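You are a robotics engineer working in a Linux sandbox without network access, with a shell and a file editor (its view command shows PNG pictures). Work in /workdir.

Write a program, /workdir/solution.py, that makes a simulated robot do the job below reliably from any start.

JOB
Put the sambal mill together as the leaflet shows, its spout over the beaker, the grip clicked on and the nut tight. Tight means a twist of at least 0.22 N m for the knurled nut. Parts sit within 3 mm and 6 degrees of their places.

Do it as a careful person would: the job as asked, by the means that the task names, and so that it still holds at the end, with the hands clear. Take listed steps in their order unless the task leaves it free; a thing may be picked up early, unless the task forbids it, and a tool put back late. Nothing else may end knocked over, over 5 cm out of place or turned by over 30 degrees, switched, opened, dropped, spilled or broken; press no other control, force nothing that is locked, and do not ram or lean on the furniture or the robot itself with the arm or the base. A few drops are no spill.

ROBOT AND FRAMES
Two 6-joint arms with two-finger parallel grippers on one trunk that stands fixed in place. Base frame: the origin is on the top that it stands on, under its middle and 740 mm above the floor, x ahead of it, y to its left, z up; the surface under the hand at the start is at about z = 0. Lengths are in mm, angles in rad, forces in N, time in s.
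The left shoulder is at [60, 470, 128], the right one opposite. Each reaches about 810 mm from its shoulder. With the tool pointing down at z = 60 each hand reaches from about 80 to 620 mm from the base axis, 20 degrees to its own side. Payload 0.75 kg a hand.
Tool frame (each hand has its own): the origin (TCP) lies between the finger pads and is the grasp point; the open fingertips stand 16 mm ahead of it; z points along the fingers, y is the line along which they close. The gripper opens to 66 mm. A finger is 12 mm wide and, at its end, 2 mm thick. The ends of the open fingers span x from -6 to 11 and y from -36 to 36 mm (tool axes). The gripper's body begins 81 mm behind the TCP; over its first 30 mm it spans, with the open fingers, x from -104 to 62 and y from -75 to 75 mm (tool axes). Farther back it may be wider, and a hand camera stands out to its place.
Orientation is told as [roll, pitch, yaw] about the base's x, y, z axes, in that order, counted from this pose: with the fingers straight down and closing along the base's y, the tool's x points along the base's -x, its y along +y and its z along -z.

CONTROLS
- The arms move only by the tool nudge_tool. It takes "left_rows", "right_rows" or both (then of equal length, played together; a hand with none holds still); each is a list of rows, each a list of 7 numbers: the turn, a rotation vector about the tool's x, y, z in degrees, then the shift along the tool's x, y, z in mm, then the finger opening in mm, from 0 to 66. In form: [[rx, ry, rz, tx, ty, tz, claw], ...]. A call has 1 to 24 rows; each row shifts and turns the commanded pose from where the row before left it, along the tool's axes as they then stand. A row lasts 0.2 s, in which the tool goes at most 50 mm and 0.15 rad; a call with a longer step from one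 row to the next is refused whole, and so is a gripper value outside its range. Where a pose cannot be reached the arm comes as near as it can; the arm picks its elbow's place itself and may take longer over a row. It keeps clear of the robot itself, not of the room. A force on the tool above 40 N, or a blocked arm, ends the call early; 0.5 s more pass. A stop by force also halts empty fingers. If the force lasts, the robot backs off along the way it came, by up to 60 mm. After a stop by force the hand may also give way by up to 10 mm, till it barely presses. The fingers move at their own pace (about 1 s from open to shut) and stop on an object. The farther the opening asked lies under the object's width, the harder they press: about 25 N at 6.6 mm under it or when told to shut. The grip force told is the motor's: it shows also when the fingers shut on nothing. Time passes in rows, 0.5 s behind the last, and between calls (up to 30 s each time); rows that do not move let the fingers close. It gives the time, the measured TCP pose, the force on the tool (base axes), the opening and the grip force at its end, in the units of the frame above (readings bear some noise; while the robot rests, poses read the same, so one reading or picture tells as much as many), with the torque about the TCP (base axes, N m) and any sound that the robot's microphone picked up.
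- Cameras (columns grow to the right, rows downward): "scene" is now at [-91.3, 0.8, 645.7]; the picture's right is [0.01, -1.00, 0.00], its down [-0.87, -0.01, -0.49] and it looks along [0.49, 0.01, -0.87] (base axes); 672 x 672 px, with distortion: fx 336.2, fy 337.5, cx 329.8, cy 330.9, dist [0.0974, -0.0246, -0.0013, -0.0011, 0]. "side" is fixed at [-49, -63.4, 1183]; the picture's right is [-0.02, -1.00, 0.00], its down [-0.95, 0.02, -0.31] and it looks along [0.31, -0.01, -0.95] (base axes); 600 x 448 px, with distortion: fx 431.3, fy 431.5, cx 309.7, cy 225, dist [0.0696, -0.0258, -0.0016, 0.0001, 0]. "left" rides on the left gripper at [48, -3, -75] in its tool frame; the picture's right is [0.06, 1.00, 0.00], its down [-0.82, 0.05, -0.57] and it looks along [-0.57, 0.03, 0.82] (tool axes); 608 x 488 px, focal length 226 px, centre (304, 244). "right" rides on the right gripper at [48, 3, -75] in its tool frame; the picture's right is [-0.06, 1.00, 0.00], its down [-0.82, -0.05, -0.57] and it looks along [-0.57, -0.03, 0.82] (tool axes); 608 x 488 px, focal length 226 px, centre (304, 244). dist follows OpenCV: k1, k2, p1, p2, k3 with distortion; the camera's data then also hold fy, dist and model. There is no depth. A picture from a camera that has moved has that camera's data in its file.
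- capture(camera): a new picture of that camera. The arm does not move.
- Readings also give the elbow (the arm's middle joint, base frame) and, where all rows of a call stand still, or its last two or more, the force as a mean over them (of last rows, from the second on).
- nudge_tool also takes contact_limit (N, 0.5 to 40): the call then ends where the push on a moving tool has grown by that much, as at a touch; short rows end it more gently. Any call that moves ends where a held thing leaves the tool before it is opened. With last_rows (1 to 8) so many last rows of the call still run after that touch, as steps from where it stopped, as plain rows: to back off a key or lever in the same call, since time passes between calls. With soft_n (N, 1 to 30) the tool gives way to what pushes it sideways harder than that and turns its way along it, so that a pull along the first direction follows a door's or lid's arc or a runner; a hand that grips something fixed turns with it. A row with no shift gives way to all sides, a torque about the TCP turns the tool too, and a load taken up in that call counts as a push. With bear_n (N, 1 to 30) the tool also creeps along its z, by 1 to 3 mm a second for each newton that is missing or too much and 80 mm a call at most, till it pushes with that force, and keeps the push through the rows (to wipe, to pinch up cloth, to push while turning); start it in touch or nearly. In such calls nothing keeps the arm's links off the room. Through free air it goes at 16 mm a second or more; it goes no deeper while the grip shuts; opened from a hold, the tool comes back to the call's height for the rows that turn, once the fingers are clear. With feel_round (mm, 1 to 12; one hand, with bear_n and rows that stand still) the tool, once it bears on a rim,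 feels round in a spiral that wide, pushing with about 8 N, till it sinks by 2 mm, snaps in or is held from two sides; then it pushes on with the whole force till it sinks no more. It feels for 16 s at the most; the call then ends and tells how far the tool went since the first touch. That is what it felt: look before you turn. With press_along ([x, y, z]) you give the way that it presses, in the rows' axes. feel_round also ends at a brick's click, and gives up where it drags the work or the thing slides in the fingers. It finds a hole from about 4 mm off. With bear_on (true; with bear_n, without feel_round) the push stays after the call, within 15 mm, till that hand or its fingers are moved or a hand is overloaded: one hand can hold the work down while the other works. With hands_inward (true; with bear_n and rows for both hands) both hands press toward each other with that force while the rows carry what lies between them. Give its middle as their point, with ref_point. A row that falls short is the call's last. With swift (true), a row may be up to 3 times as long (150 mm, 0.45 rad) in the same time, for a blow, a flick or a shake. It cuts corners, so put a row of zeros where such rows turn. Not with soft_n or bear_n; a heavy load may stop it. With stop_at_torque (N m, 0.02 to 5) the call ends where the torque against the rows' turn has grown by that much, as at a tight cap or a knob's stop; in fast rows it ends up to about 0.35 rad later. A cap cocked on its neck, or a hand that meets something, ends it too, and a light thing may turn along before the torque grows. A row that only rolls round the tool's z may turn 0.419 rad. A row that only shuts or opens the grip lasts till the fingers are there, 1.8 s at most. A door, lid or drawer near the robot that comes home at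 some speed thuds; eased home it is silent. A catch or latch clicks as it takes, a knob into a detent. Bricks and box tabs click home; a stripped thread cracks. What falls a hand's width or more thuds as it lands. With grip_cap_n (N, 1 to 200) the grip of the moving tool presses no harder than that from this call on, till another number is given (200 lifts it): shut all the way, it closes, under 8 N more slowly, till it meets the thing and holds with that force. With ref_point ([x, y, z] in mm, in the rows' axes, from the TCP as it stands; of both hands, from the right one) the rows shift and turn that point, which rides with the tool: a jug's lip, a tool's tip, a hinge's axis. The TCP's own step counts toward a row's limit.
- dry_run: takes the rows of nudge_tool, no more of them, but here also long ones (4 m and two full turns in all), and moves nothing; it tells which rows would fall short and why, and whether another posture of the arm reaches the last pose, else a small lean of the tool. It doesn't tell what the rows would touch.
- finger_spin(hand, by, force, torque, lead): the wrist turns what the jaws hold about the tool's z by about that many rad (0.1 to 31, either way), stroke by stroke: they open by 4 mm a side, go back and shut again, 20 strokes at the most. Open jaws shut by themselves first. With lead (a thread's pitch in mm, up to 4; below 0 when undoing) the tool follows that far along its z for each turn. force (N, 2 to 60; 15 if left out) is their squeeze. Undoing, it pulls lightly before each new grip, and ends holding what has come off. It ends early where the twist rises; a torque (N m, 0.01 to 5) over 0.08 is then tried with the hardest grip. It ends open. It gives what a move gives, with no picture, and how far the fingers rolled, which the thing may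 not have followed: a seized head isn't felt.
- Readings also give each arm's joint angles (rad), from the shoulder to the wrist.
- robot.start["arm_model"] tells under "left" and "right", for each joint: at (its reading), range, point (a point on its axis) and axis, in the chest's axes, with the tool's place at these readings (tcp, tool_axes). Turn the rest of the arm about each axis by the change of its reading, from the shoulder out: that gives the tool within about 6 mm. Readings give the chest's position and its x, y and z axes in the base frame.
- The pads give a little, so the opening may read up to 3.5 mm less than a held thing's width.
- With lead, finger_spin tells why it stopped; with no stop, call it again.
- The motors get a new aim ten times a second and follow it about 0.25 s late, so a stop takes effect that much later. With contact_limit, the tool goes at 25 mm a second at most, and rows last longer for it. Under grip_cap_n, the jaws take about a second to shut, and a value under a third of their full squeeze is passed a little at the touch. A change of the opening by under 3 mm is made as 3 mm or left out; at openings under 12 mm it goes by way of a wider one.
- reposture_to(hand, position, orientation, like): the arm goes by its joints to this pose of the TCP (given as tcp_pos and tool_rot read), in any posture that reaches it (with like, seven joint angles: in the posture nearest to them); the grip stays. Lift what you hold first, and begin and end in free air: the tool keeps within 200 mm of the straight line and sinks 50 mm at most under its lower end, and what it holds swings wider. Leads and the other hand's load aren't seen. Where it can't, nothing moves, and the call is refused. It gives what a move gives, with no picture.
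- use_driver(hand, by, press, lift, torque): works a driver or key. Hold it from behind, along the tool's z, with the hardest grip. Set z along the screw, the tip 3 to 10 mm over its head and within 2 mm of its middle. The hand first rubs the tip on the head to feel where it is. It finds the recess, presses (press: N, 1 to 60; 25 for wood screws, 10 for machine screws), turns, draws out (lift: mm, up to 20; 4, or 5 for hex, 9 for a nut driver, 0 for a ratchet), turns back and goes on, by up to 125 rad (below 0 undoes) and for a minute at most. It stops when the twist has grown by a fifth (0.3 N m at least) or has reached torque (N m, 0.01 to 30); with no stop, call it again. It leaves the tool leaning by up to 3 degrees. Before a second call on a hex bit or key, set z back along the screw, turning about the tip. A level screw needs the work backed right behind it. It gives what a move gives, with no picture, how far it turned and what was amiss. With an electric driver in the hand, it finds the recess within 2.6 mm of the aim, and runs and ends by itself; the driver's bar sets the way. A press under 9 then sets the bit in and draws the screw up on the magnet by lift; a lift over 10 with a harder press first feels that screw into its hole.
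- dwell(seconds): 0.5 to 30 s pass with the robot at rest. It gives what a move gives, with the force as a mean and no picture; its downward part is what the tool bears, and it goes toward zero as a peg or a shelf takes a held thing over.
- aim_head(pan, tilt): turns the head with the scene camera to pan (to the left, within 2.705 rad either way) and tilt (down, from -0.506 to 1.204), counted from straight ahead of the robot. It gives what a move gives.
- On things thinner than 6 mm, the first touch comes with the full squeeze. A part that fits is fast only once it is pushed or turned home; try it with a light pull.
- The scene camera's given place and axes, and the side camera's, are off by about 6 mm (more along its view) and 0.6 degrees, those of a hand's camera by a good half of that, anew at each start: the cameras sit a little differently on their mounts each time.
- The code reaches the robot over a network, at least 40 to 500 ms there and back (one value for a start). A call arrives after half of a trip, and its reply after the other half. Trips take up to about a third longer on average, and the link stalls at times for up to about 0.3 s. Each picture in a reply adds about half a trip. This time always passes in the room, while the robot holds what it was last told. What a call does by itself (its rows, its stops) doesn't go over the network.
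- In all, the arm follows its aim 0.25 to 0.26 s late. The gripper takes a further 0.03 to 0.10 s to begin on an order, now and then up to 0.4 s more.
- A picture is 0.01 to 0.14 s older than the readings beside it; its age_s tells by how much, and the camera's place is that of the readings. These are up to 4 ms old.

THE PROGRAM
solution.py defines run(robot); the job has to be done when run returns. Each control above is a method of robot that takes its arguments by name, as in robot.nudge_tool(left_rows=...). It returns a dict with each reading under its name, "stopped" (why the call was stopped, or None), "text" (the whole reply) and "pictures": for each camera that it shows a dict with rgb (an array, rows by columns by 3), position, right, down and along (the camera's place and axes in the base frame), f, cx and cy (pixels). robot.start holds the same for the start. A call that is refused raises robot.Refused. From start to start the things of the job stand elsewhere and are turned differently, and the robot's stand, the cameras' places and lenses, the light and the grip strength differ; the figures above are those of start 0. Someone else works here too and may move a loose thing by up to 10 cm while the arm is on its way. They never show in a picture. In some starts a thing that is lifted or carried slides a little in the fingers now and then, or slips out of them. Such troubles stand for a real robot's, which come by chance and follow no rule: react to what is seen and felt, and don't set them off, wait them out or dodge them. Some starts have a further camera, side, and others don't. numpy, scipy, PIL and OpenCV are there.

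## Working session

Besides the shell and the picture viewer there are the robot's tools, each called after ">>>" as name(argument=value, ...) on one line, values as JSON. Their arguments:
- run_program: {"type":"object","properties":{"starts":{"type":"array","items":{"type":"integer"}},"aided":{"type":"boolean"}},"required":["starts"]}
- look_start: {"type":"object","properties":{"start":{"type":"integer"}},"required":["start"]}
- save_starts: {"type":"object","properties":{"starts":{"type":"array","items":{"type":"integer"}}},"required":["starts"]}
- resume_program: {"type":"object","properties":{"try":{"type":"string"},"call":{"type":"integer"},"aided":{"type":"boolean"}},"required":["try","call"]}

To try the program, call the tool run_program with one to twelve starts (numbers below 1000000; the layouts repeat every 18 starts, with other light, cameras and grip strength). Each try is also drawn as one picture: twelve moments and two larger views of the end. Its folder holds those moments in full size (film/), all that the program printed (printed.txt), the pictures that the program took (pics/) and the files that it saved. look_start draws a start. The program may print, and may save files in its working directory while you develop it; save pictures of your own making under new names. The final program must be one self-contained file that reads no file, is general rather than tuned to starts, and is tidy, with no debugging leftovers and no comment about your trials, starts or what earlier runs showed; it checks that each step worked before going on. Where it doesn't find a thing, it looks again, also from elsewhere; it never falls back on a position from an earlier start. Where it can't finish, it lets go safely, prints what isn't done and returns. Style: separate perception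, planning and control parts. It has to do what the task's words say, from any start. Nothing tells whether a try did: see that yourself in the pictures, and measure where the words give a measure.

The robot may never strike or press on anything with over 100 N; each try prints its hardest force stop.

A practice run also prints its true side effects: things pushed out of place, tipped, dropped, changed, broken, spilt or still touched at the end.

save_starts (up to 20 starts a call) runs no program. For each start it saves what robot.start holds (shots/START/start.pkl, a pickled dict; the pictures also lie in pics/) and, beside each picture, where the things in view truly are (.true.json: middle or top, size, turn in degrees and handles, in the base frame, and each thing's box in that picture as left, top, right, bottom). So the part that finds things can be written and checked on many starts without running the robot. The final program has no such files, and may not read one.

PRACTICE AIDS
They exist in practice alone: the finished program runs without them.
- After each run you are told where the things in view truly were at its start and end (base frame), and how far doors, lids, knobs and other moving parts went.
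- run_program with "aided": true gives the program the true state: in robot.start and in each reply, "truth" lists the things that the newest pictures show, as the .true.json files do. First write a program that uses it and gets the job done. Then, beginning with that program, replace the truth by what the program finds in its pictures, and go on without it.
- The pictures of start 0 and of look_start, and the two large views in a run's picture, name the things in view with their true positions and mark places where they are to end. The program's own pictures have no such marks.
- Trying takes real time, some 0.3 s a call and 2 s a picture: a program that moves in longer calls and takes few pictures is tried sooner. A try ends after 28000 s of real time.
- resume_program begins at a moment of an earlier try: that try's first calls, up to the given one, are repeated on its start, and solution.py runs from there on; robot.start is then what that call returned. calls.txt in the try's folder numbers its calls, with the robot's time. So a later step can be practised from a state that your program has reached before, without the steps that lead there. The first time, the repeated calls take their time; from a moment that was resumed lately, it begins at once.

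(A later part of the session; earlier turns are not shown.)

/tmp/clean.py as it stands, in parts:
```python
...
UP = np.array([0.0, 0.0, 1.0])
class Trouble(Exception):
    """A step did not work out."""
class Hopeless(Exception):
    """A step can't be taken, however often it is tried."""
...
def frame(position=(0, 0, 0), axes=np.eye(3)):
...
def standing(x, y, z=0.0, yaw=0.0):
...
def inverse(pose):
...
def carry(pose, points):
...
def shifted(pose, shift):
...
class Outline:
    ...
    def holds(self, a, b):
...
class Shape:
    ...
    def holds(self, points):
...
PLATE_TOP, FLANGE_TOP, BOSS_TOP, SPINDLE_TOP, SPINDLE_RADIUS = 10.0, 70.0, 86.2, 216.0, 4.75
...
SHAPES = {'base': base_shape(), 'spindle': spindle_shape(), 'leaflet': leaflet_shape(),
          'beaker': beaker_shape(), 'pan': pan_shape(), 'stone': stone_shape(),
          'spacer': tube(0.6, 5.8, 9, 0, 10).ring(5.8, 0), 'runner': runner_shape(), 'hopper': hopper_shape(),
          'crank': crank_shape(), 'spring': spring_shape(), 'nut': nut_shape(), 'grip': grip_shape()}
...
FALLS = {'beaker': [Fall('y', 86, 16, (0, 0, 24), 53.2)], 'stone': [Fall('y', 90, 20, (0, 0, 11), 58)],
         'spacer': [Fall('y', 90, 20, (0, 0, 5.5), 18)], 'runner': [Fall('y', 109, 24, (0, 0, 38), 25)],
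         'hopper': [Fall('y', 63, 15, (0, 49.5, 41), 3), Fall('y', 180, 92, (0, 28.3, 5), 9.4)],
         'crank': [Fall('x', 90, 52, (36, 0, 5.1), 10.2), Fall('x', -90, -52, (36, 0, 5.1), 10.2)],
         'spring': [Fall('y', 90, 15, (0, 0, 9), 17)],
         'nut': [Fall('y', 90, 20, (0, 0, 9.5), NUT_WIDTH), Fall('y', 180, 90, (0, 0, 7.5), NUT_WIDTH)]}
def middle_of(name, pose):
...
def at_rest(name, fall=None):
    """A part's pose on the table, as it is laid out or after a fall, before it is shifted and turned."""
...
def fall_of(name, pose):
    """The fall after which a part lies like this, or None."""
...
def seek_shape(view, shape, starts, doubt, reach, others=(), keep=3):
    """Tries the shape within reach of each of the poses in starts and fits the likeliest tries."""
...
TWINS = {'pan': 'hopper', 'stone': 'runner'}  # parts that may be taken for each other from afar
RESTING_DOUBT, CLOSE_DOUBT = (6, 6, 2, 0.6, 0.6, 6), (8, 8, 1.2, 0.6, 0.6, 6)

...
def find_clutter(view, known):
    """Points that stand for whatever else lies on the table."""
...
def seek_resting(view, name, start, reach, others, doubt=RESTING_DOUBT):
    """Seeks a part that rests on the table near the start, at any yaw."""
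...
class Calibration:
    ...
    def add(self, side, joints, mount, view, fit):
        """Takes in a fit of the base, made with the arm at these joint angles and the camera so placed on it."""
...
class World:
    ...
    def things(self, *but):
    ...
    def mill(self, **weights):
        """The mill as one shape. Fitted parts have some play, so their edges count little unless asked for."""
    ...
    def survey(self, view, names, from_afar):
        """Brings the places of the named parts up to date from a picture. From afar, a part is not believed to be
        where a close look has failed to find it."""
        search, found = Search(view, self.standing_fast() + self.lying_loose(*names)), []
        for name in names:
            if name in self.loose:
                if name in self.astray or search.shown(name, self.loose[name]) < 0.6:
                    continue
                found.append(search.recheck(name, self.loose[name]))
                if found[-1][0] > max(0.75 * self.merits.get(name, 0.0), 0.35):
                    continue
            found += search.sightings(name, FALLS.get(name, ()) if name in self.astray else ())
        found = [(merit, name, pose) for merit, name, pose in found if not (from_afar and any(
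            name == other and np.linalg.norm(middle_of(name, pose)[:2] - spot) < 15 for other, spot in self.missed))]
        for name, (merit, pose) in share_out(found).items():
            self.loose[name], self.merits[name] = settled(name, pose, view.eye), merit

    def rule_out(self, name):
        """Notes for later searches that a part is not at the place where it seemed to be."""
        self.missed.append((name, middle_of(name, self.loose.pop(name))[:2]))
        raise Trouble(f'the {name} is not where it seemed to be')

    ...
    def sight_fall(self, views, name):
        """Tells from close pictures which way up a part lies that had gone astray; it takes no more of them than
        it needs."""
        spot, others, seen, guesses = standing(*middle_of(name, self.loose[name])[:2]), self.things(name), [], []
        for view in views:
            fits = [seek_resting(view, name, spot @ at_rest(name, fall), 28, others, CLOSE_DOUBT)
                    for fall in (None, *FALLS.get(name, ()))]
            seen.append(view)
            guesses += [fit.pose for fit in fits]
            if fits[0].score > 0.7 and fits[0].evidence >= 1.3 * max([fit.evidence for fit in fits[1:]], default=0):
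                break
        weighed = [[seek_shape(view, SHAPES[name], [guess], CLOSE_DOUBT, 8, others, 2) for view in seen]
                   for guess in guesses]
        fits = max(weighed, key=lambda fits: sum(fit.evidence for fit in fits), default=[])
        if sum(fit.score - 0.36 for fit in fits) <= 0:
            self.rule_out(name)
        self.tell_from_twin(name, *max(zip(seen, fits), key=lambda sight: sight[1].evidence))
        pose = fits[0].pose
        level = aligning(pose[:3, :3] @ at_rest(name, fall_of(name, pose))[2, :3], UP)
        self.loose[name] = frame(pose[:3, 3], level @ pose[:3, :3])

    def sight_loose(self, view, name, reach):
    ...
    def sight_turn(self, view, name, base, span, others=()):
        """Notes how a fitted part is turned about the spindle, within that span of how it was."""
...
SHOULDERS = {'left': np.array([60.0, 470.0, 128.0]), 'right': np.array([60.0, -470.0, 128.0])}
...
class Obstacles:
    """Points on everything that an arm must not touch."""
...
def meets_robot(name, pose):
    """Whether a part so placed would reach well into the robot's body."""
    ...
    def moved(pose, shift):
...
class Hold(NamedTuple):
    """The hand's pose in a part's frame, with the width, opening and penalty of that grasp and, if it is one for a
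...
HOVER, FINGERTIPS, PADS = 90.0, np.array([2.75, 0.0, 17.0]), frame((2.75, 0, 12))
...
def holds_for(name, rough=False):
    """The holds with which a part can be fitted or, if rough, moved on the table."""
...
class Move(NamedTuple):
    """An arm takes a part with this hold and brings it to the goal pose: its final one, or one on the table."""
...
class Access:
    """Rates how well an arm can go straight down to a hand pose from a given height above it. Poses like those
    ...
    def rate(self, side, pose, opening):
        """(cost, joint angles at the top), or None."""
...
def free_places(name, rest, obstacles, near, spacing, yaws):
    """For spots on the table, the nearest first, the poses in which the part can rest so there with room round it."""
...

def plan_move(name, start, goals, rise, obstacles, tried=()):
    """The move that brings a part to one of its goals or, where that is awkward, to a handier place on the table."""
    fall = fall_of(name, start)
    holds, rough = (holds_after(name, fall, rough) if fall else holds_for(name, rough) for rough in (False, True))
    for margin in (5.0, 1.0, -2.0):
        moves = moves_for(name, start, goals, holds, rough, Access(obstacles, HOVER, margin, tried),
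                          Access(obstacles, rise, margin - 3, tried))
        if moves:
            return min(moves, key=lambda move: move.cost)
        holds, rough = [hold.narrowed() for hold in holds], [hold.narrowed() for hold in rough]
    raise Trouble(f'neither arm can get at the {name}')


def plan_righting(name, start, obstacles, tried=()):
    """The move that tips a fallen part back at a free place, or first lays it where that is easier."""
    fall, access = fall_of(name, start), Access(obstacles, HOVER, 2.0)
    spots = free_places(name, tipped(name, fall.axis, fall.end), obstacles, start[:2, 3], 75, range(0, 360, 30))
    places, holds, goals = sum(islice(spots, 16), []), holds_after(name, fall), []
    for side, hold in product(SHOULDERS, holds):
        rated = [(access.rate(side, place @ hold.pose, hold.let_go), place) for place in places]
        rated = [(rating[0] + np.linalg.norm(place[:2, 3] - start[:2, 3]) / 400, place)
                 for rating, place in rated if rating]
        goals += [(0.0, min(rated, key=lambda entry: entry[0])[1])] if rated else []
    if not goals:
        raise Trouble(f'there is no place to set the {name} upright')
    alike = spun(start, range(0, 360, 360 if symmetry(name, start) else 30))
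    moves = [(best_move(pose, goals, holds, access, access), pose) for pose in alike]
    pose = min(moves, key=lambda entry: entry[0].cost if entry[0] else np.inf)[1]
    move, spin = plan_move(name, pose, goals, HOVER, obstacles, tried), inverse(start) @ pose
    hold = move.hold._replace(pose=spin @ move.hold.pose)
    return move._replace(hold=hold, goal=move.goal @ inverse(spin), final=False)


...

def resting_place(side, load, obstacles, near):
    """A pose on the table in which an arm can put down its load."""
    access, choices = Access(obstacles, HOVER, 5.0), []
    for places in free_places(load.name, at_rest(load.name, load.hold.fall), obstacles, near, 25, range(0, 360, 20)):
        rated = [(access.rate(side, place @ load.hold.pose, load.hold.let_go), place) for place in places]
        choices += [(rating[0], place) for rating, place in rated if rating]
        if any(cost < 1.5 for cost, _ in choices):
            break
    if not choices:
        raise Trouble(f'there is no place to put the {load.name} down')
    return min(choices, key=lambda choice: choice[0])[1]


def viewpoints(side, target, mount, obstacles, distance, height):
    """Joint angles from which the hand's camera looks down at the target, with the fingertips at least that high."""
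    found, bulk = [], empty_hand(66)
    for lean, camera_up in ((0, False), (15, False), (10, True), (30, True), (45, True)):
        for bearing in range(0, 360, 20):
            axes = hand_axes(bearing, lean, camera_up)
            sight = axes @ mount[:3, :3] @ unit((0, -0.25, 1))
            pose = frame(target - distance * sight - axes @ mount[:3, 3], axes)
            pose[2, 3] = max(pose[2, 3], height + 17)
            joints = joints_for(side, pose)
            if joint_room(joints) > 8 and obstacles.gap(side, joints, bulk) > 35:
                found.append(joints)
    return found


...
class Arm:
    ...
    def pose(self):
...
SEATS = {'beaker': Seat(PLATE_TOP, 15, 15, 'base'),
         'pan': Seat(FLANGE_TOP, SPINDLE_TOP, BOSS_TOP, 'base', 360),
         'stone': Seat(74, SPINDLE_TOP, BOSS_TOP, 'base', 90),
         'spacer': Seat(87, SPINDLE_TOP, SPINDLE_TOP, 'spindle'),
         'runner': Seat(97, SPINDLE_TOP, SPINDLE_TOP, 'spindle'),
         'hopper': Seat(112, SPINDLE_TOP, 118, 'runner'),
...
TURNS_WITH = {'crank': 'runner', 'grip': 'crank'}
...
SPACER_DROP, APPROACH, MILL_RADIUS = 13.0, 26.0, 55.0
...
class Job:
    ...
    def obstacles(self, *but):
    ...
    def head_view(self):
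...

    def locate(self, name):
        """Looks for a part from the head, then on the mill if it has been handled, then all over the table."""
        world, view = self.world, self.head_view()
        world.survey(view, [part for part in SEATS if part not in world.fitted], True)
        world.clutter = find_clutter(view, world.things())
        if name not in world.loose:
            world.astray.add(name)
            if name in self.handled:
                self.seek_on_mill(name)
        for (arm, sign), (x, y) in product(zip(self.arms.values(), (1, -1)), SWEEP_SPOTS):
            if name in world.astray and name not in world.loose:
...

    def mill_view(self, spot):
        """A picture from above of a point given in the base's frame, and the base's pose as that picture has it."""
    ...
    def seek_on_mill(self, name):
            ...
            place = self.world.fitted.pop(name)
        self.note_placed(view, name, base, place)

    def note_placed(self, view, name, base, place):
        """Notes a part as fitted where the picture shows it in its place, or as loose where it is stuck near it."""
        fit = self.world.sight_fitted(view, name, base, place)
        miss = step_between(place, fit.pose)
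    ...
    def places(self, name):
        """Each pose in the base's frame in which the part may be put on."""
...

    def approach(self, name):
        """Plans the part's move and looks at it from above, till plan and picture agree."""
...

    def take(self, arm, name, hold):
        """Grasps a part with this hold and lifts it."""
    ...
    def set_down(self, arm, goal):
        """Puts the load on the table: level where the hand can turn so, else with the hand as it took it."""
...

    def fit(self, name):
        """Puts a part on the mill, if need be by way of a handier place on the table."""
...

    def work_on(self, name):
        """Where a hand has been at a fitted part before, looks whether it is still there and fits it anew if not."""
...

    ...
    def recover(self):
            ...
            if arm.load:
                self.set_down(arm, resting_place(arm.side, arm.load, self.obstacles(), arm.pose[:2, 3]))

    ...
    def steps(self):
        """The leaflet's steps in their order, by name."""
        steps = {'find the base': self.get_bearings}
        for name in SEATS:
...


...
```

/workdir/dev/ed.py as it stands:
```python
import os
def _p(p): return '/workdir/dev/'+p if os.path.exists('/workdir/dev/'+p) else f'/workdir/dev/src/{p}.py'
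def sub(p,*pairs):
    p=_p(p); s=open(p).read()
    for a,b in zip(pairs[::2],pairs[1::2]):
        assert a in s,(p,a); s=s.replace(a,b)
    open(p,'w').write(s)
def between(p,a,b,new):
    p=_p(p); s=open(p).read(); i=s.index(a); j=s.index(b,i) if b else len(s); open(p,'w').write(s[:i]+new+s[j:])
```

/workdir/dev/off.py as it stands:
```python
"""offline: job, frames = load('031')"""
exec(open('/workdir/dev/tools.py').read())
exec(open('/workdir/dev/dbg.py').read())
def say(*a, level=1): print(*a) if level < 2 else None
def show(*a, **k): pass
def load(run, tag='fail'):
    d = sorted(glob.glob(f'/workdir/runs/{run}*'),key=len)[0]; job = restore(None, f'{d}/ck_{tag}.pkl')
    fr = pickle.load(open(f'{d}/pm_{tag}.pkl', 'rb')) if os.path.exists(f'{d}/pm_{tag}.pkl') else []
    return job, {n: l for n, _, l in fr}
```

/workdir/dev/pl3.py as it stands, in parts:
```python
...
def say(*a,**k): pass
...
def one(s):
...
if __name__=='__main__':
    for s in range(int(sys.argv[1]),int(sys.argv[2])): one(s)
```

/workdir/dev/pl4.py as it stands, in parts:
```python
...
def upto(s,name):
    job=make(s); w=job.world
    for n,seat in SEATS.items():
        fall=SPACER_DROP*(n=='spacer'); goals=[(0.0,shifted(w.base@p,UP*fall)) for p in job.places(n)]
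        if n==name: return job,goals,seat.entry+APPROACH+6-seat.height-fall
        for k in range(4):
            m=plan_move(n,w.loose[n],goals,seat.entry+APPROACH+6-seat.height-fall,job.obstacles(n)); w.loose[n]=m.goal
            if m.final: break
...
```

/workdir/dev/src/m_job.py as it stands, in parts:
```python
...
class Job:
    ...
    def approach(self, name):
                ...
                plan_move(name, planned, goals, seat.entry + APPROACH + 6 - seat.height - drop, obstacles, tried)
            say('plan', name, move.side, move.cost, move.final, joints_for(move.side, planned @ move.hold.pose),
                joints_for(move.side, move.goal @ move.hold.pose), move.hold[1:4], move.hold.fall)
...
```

```bash
cd /workdir/dev; cat t_tip.py | head -50; (timeout 500 python pl3.py 400 600 > /tmp/pl3c.txt 2>&1); wc -l /tmp/pl3[bc].txt;  grep -h FAIL /tmp/pl3[bc].txt | sed 's/ [a-z]*:[lr][0-9]*>\?//g'
```

```text
RESUME, STEPS = None, []
KEYS={'stone':'bed stone','runner':'runner','grip':'crank grip','crank':'crank arm'}
def run(robot):
    robot = Rec(robot); STATE['quiet'] = 1
    job = Job(robot); job.persist(job.get_bearings); w = job.world; out = []
    rng = np.random.default_rng(int(abs(robot.start['left_tcp_pos'][0]) * 100))
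    def truth(name):
        for n, _, r in robot.log[::-1]:
            t = [x for x in r.get('truth') or [] if KEYS.get(name, name) in x['name']]
            if t: return t[0]
    def tip(name):
        job.locate(name)
        move = job.approach(name); arm = job.arms[move.side]
        job.take(arm, name, move.hold); ob = job.obstacles()
        fall = FALLS[name][rng.integers(2) if name == 'crank' else 1]
        spots = [p[0][:2, 3] for p in islice(free_places(name, np.eye(4), ob, arm.pose[:2, 3], 25, (0,)), 150)]
        low = cKDTree(ob.points[ob.points[:, 2] < 120, :2]); spots = sorted(spots, key=lambda s: -min(low.query(s)[0], 110))[:40]
        for k in range(6000):
            tilt = fall.tilt + (rng.uniform(0, 12) * np.sign(fall.tilt) if name == 'crank' else rng.uniform(-62, -35))
            pose = standing(*spots[rng.integers(len(spots))], rng.uniform(2, 8 + k / 50), rng.uniform(0, 360)) @ tipped(name, fall.axis, tilt) @ standing(0, 0, 0, rng.uniform(0, 360) * (name != 'crank'))
            hand = pose @ inverse(arm.load.pose)
            if abs(hand[2, 1]) < (0.95 if name == 'crank' else 0.3) and joint_room(joints_for(arm.side, hand)) > 8 and is_free(arm.side, hand, 66, ob, 12): break
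        else: raise Trouble('no tipping pose')
        job.travel(arm, hand); arm.load = None; arm.grip(66.0); arm.glide(-40 * arm.pose[:3, 2]); job.lift_clear(arm); job.head_view()
    def right(name):
        for _ in range(5):
            job.locate(name); f = fall_of(name, w.loose[name]); t = truth(name)
            out[-1] += f" {t['tilt']}/{f.tilt if f else 0}"; say('SEEN', name, t, f, middle_of(name, w.loose[name]))
            if not f: return
            move = job.approach(name); arm = job.arms[move.side]
            job.take(arm, name, move.hold); job.set_down(arm, move.goal)
        raise Trouble('still tipped')
    for name in ['crank', 'nut', 'hopper', 'crank', 'nut', 'hopper']:
        out.append(f"{name}@{STATE['calls']}:"); w.fitted['runner'] = frame(UP * 97)
        if name != 'crank': del w.fitted['runner']
        for phase in (tip, right):
            for attempt in range(1 if phase is tip else 4):
                try:
                    job.recover(); phase(name); break
                except (Trouble, robot.Refused) as e:
                    out[-1] += f" [{STATE['calls']} {str(e)[4:40]}]"; post_mortem(job, f"t{STATE['calls']}", False)
            if 'runner' in w.fitted and phase is right: del w.fitted['runner']
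        w.astray.discard(name); job.tried.clear(); robot.save()
    print('\n'.join(out))
   75 /tmp/pl3b.txt
   90 /tmp/pl3c.txt
  165 total
420 8s [391.  80.] gri:FAIL[499.  84.]
```

```bash
cd /workdir/dev; pkill -f pl3.py; python - <<'E'
from ed import *
sub('d_survey',"""RESTING_DOUBT, CLOSE_DOUBT = (6, 6, 2, 0.6, 0.6, 6), (8, 8, 1.2, 0.6, 0.6, 6)""",
"""RESTING_DOUBT, CLOSE_DOUBT, PERCHED_DOUBT = (6, 6, 2, 0.6, 0.6, 6), (8, 8, 1.2, 0.6, 0.6, 6), (8, 8, 3, 5, 5, 6)""")
sub('e_world',"""        found = [(merit, name, pose) for merit, name, pose in found if not (from_afar and any(
            name == other and np.linalg.norm(middle_of(name, pose)[:2] - spot) < 15 for other, spot in self.missed))]
""","""        found = [(merit, name, pose) for merit, name, pose in found if not (from_afar and self.ruled_out(name, pose))]
""",
"""    def rule_out(self, name):""",'''    def seek_on_plate(self, view, name):
        """Looks for a lost part on the base's plate, where it may be perched on the ring or on a bolt."""
        spots = [self.base @ frame((x, y, PLATE_TOP)) for x in (-105, -50, 5) for y in (-45, 0, 45)]
        fits = [seek_resting(view, name, spot @ at_rest(name, fall), 28, self.things(name), PERCHED_DOUBT)
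                for spot in spots for fall in (None, *FALLS.get(name, ()))]
        fits = [fit for fit in fits if fit.score > 0.45 and not self.ruled_out(name, fit.pose)]
        say('PLATE', [(round(fit.score, 2), round(fit.evidence)) for fit in fits])
        if fits:
            self.loose[name] = max(fits, key=lambda fit: fit.evidence).pose

    def ruled_out(self, name, pose):
        middle = middle_of(name, pose)[:2]
        return any(name == other and np.linalg.norm(middle - spot) < 15 for other, spot in self.missed)

    def rule_out(self, name):''',
"""        spot, others, seen, guesses = standing(*middle_of(name, self.loose[name])[:2]), self.things(name), [], []
        for view in views:
            fits = [seek_resting(view, name, spot @ at_rest(name, fall), 28, others, CLOSE_DOUBT)
""","""        x, y, _ = middle_of(name, self.loose[name])
        perched = SHAPES['base'].holds(carry(inverse(self.base), (x, y, PLATE_TOP / 2)))
        spot, doubt = standing(x, y, PLATE_TOP * perched), PERCHED_DOUBT if perched else CLOSE_DOUBT
        others, seen, guesses = self.things(name), [], []
        for view in views:
            fits = [seek_resting(view, name, spot @ at_rest(name, fall), 28, others, doubt)
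""","""        weighed = [[seek_shape(view, SHAPES[name], [guess], CLOSE_DOUBT, 8, others, 2) for view in seen]
                   for guess in guesses]
""","""        weighed = [[seek_shape(view, SHAPES[name], [guess], doubt, 8, others, 2) for view in seen] for guess in guesses]
""","""        self.loose[name] = frame(pose[:3, 3], level @ pose[:3, :3])
""","""        self.loose[name] = pose if perched else frame(pose[:3, 3], level @ pose[:3, :3])
""")
sub('h_grasps',"def plan_move(name, start, goals, rise, obstacles, tried=()):","def plan_move(name, start, obstacles, tried, goals, rise):",
"def plan_righting(name, start, obstacles, tried=()):","def plan_righting(name, start, obstacles, tried):",
"plan_move(name, pose, goals, HOVER, obstacles, tried)","plan_move(name, pose, obstacles, tried, goals, HOVER)",
'''def resting_place(side, load, obstacles, near):
    """A pose on the table in which an arm can put down its load."""''','''def resting_place(side, name, hold, obstacles, near):
    """A pose on the table in which an arm can put down a part that it has taken with this hold."""''',
"free_places(load.name, at_rest(load.name, load.hold.fall), obstacles","free_places(name, at_rest(name, hold.fall), obstacles",
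"place @ load.hold.pose, load.hold.let_go)","place @ hold.pose, hold.let_go)",
"f'there is no place to put the {load.name} down'","f'there is no place to put the {name} down'",
"def viewpoints(",'''def ways_to_take(name, pose, access):
    """(cost, side, hold) for each way in which an arm can lift a part off the table."""
    for side, hold in product(SHOULDERS, map(Hold.narrowed, holds_for(name, True))):
        rating = access.rate(side, pose @ hold.pose, hold.opening)
        if rating:
            yield hold.penalty + rating[0], side, hold


def would_be_shut_in(name, pose, now, later):
    """Whether a part can be taken among the obstacles as they are now, but not as they will be later."""
    return not any(ways_to_take(name, pose, Access(later, HOVER, 4.0))) \\
        and any(ways_to_take(name, pose, Access(now, HOVER, 4.0)))


def plan_shift(name, start, obstacles, tried):
    """The move that lays a part at a free place close before the arm that takes it."""
    ways = list(ways_to_take(name, start, Access(obstacles, HOVER, 1.0, tried)))
    if not ways:
        raise Trouble(f'neither arm can get at the {name}')
    cost, side, hold = min(ways, key=lambda way: way[0])
    return Move(cost, side, hold, resting_place(side, name, hold, obstacles, SHOULDERS[side][:2] / 2 + (200, 0)), False)


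def viewpoints(''')
between('m_job',"    def approach(self, name):","            say('plan'",'''    def approach(self, name, plan):
        """Plans the part's move and looks at it from above, till plan and picture agree. A part that has fallen
        over is to be tipped back first."""
        world, tried = self.world, self.tried
        world.astray.add(name)
        for _ in range(3):
            planned = world.loose[name]
            move = (plan_righting if fall_of(name, planned) else plan)(name, planned, self.obstacles(name), tried)
''')
between('m_job',"    def fit(self, name):","    def work_on",'''    def handle(self, name, plan):
        """Takes a part and makes the move that the planner gives for it."""
        move = self.approach(name, plan)
        arm = self.arms[move.side]
        self.take(arm, name, move.hold)
        (self.put if move.final else self.set_down)(arm, move.goal)

    def make_room(self):
        """Lays aside each part that would be out of reach once the pan and the hopper are on the mill."""
        world, order = self.world, list(SEATS)
        self.survey_table()
        for index, name in enumerate(order):
            built = [(SHAPES[part], shifted(world.base, UP * SEATS[part].height))
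                     for part in ('pan', 'hopper') if part in order[:index]]
            later = Obstacles(world.things(*order[:index + 1]) + built, world.clutter)
            if name in world.loose and name not in world.astray and \\
                    would_be_shut_in(name, world.loose[name], self.obstacles(name), later):
                self.handle(name, plan_shift)

    def fit(self, name):
        """Puts a part on the mill, if need be by way of a handier place on the table."""
        world, seat, drop = self.world, SEATS[name], SPACER_DROP * (name == 'spacer')
        if meets_robot(name, world.base @ self.places(name)[0]):
            raise Hopeless(f"the {name}'s place is taken up by the robot's own body")
        for _ in range(4):
            if name not in world.fitted:
                if name in TURNS_WITH:
                    view, base = self.mill_view(UP * SEATS['spring'].height)
                    world.sight_turn(view, TURNS_WITH[name], base, 30 if name == 'crank' else 180)
                self.locate(name)
            if name not in world.fitted:
                goals = [(0.0, shifted(world.base @ place, UP * drop)) for place in self.places(name)]
                self.handle(name, partial(plan_move, goals=goals, rise=seat.entry + APPROACH + 6 - seat.height - drop))
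        if name not in world.fitted:
            raise Trouble(f'the {name} does not stay in its place')
        self.tried.clear()

''')
sub('m_job','''    def locate(self, name):
        """Looks for a part from the head, then on the mill if it has been handled, then all over the table."""
        world, view = self.world, self.head_view()
        world.survey(view, [part for part in SEATS if part not in world.fitted], True)
        world.clutter = find_clutter(view, world.things())
''','''    def survey_table(self):
        world, view = self.world, self.head_view()
        world.survey(view, [part for part in SEATS if part not in world.fitted], True)
        world.clutter = find_clutter(view, world.things())

    def locate(self, name):
        """Looks for a part from the head, then on the mill if it has been handled, then all over the table."""
        world = self.world
        self.survey_table()
''',"""        self.note_placed(view, name, base, place)

    def note_placed""","""        self.note_placed(view, name, base, place)
        if name in self.world.astray:
            self.world.seek_on_plate(view, name)

    def note_placed""",
"""                self.set_down(arm, resting_place(arm.side, arm.load, self.obstacles(), arm.pose[:2, 3]))""",
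"""                name, _, hold = arm.load
                self.set_down(arm, resting_place(arm.side, name, hold, self.obstacles(), arm.pose[:2, 3]))""",
"steps = {'find the base': self.get_bearings}","steps = {'find the base': self.get_bearings, 'make room': self.make_room}")
E
python final.py /tmp/clean.py; grep -n "plan_move(\|resting_place(" *.py | cut -c1-60
```

```text
unused: []
undefined: []
2415 lines
pl1.py:14:                m=plan_move(n,w.loose[n],goals,sea
pl3.py:28:                m=plan_move(n,w.loose[n],goals,sea
pl4.py:8:            m=plan_move(n,w.loose[n],goals,seat.ent
```

```bash
cd /workdir/dev; sed -i 's/plan_move(n,w.loose\[n\],goals,seat.entry+APPROACH+6-seat.height-fall,job.obstacles(n))/plan_move(n,w.loose[n],job.obstacles(n),[],goals,seat.entry+APPROACH+6-seat.height-fall)/' pl1.py pl3.py pl4.py
python - <<'E'
from ed import *
for f in ('pl3.py','pl1.py'):
    sub(f,"    for n,seat in SEATS.items():\n        fall","""    job.survey_table=lambda: None; moved=[]
    def handle(n,plan):
        m=plan(n,w.loose[n],job.obstacles(n),[]); moved.append(f' SHIFT:{n}{middle_of(n,w.loose[n])[:2].round()}>{middle_of(n,m.goal)[:2].round()}{m.cost:.0f}'); w.loose[n]=m.goal
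    job.handle=handle; job.make_room(); out+=''.join(moved)
    for n,seat in SEATS.items():\n        fall""")
sub('pl3.py',"for s in range(int(sys.argv[1]),int(sys.argv[2])): one(s)","for s in eval(sys.argv[1]): one(s)")
E
export OMP_NUM_THREADS=1 OPENBLAS_NUM_THREADS=1; python pl3.py 19,78,92,420; python pl1.py | sed 's/ [a-z]*:[lr][0-9]*>\?//g'
```

```text
19 7s [391.  30.] SHIFT:grip[531.  -0.]>[ 235. -225.]1 bea:l1 pan:l2 sto:l2 spa:l1 run:r1 hop:r1 cra:l1 spr:l2 nut:l1 gri:r2
78 6s [391.  30.] bea:l0 pan:l2 sto:l2 spa:l1 run:r1 hop:r2 cra:r2 spr:l2 nut:l1 gri:FAIL[494.  19.]
92 8s [341.  30.] SHIFT:crank[513.  -2.]>[235. 225.]1 bea:l1 pan:l1 sto:l2 spa:l2 run:r1 hop:l1 cra:l2 spr:l1 nut:r1 gri:l2
420 9s [391.  80.] SHIFT:grip[499.  84.]>[235. 225.]2 bea:l1 pan:l1 sto:l2 spa:l1 run:r1> run:l1 hop:r3 cra:r4 spr:l1 nut:l1 gri:l1> gri:l1
1 8s 
0 9s 
3 3s 
2 11s 
5 9s 
4 18s 
6 4s 
7 8s 
8 7s 
10 7s 
11 4s 
9 15s 
12 7s 
13 9s 
14 5s 
15 6s 
16 6s 
17 6s 
```

```bash
cd /workdir; ls; ls dev dev/src; wc -l dev/src/*; cat dev/build.sh; cat dev/final.py
```

```text
dev
pics
runs
shots
solution.py
start0
v
dev:
bound.pkl
build.sh
camlib.py
d1.py
d2.py
d3.py
d4.py
dbg.py
ed.py
f1.py
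f2.py
fa1.py
fa2.py
fa3.py
final.py
fr.py
fr2.py
g1.py
j2.py
j3.py
j4.py
j5.py
j6.py
j7.py
joint.py
k1.py
k2.py
k3.py
k4.py
lay0.pkl
lay1.pkl
lay10.pkl
lay11.pkl
lay12.pkl
lay13.pkl
lay14.pkl
lay15.pkl
lay16.pkl
lay17.pkl
lay2.pkl
lay3.pkl
lay4.pkl
lay5.pkl
lay6.pkl
lay7.pkl
lay8.pkl
lay9.pkl
lg.py
lib0.py
m1.py
mklay.py
o1.py
o2.py
o3.py
off.py
p1.py
p2.py
pl1.py
pl2.py
pl3.py
pl4.py
q1.py
q2.py
q3.py
q4.py
q5.py
q6.py
q7.py
q8.py
q9.py
rec.py
s1.py
sh.py
sheet.py
sp1.py
src
src_ctx10a
src_ctx3
src_ctx5a
src_ctx6a
src_ctx7a
src_ctx8a
src_ctx9a
src_ctx9b
t_b4.py
t_ctl.py
t_data.py
t_drop.py
t_dry.py
t_feel.py
t_fine.py
t_fing.py
t_nut.py
t_run.py
t_sv.py
t_tip.py
tools.py
tp.py
truth.py
tv.py

dev/src:
a_head.py
b_shapes.py
c_vision.py
d_survey.py
e_hand.py
e_world.py
f_kin.py
g_clear.py
h_grasps.py
k_arm.py
m_job.py
   290 dev/src/a_head.py
   173 dev/src/b_shapes.py
   200 dev/src/c_vision.py
   163 dev/src/d_survey.py
   103 dev/src/e_hand.py
   173 dev/src/e_world.py
    53 dev/src/f_kin.py
   117 dev/src/g_clear.py
   324 dev/src/h_grasps.py
   233 dev/src/k_arm.py
   608 dev/src/m_job.py
  2437 total
#!/bin/bash
# build.sh RESUME_PKL|None "step step"
cd /workdir/dev; for f in src/*.py dbg.py ${3:-t_run.py}; do cat $f; echo; echo; done > ../solution.py
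python - "$1" "$2" <<'P'
import sys,re
s=open('/workdir/solution.py').read(); r=None if sys.argv[1]=='None' else '/workdir/runs/'+sys.argv[1]
s=re.sub(r'RESUME, STEPS = .*', f'RESUME, STEPS = {r!r}, {sys.argv[2].split()!r}', s); open('/workdir/solution.py','w').write(s); compile(s,'s','exec')
P
"""Makes the clean solution.py from src/."""
import ast, glob, re, sys
parts=[]
for f in sorted(glob.glob('/workdir/dev/src/*.py')):
    text=open(f).read(); lines=text.split('\n'); drop=set()
    for node in ast.walk(ast.parse(text)):
        if isinstance(node,ast.Expr) and isinstance(node.value,ast.Call) and getattr(node.value.func,'id','') in ('say','show'):
            drop|=set(range(node.lineno-1,node.end_lineno))
    parts.append('\n'.join(l for i,l in enumerate(lines) if i not in drop and '# DEV' not in l).strip('\n'))
s='\n\n\n'.join(parts)+'\n'
tree=ast.parse(s)
open(sys.argv[1] if len(sys.argv)>1 else '/workdir/solution.py','w').write(s)
for i,l in enumerate(s.split('\n'),1):
    if len(l)>120: print('LONG',i,len(l),l.strip()[:60])
import builtins
used={n.id for n in ast.walk(tree) if isinstance(n,ast.Name) and isinstance(n.ctx,ast.Load)}|{n.attr for n in ast.walk(tree) if isinstance(n,ast.Attribute) and isinstance(n.ctx,ast.Load)}
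stored={n.id for n in ast.walk(tree) if isinstance(n,ast.Name) and isinstance(n.ctx,ast.Store)}|{n.name for n in ast.walk(tree) if isinstance(n,(ast.FunctionDef,ast.ClassDef))}|{a.asname or a.name for n in ast.walk(tree) if isinstance(n,(ast.Import,ast.ImportFrom)) for a in n.names}
args={a.arg for a in ast.walk(tree) if isinstance(a,ast.arg)}|{h.name for h in ast.walk(tree) if isinstance(h,ast.ExceptHandler)}
print('unused:',sorted(stored-used-{'_','run','__init__'}))
print('undefined:',sorted({n.id for n in ast.walk(tree) if isinstance(n,ast.Name) and isinstance(n.ctx,ast.Load)}-stored-args-set(dir(builtins))))
top={t.id for n in tree.body if isinstance(n,ast.Assign) for x in n.targets for t in ast.walk(x) if isinstance(t,ast.Name)}|{n.name for n in tree.body if isinstance(n,(ast.FunctionDef,ast.ClassDef))}|{a.asname or a.name for n in tree.body if isinstance(n,(ast.Import,ast.ImportFrom)) for a in n.names}
def check(fn,outer):
    st={n.id for n in ast.walk(fn) if isinstance(n,ast.Name) and isinstance(n.ctx,ast.Store)}|{n.name for n in ast.walk(fn) if isinstance(n,ast.FunctionDef) and n is not fn}|{h.name for h in ast.walk(fn) if isinstance(h,ast.ExceptHandler)}
    ar={a.arg for a in ast.walk(fn) if isinstance(a,ast.arg)}; ld={n.id for n in ast.walk(fn) if isinstance(n,ast.Name) and isinstance(n.ctx,ast.Load)}
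    u=(st|ar)-ld-{'_','self',None}; m=ld-st-ar-outer
    if u or m: print('in',fn.name,'unused',u,'missing',m)
for n in tree.body:
    for fn in ([n] if isinstance(n,ast.FunctionDef) else [x for x in getattr(n,'body',[]) if isinstance(x,ast.FunctionDef)]): check(fn,top|set(dir(builtins)))
print(len(s.split('\n')),'lines')
```

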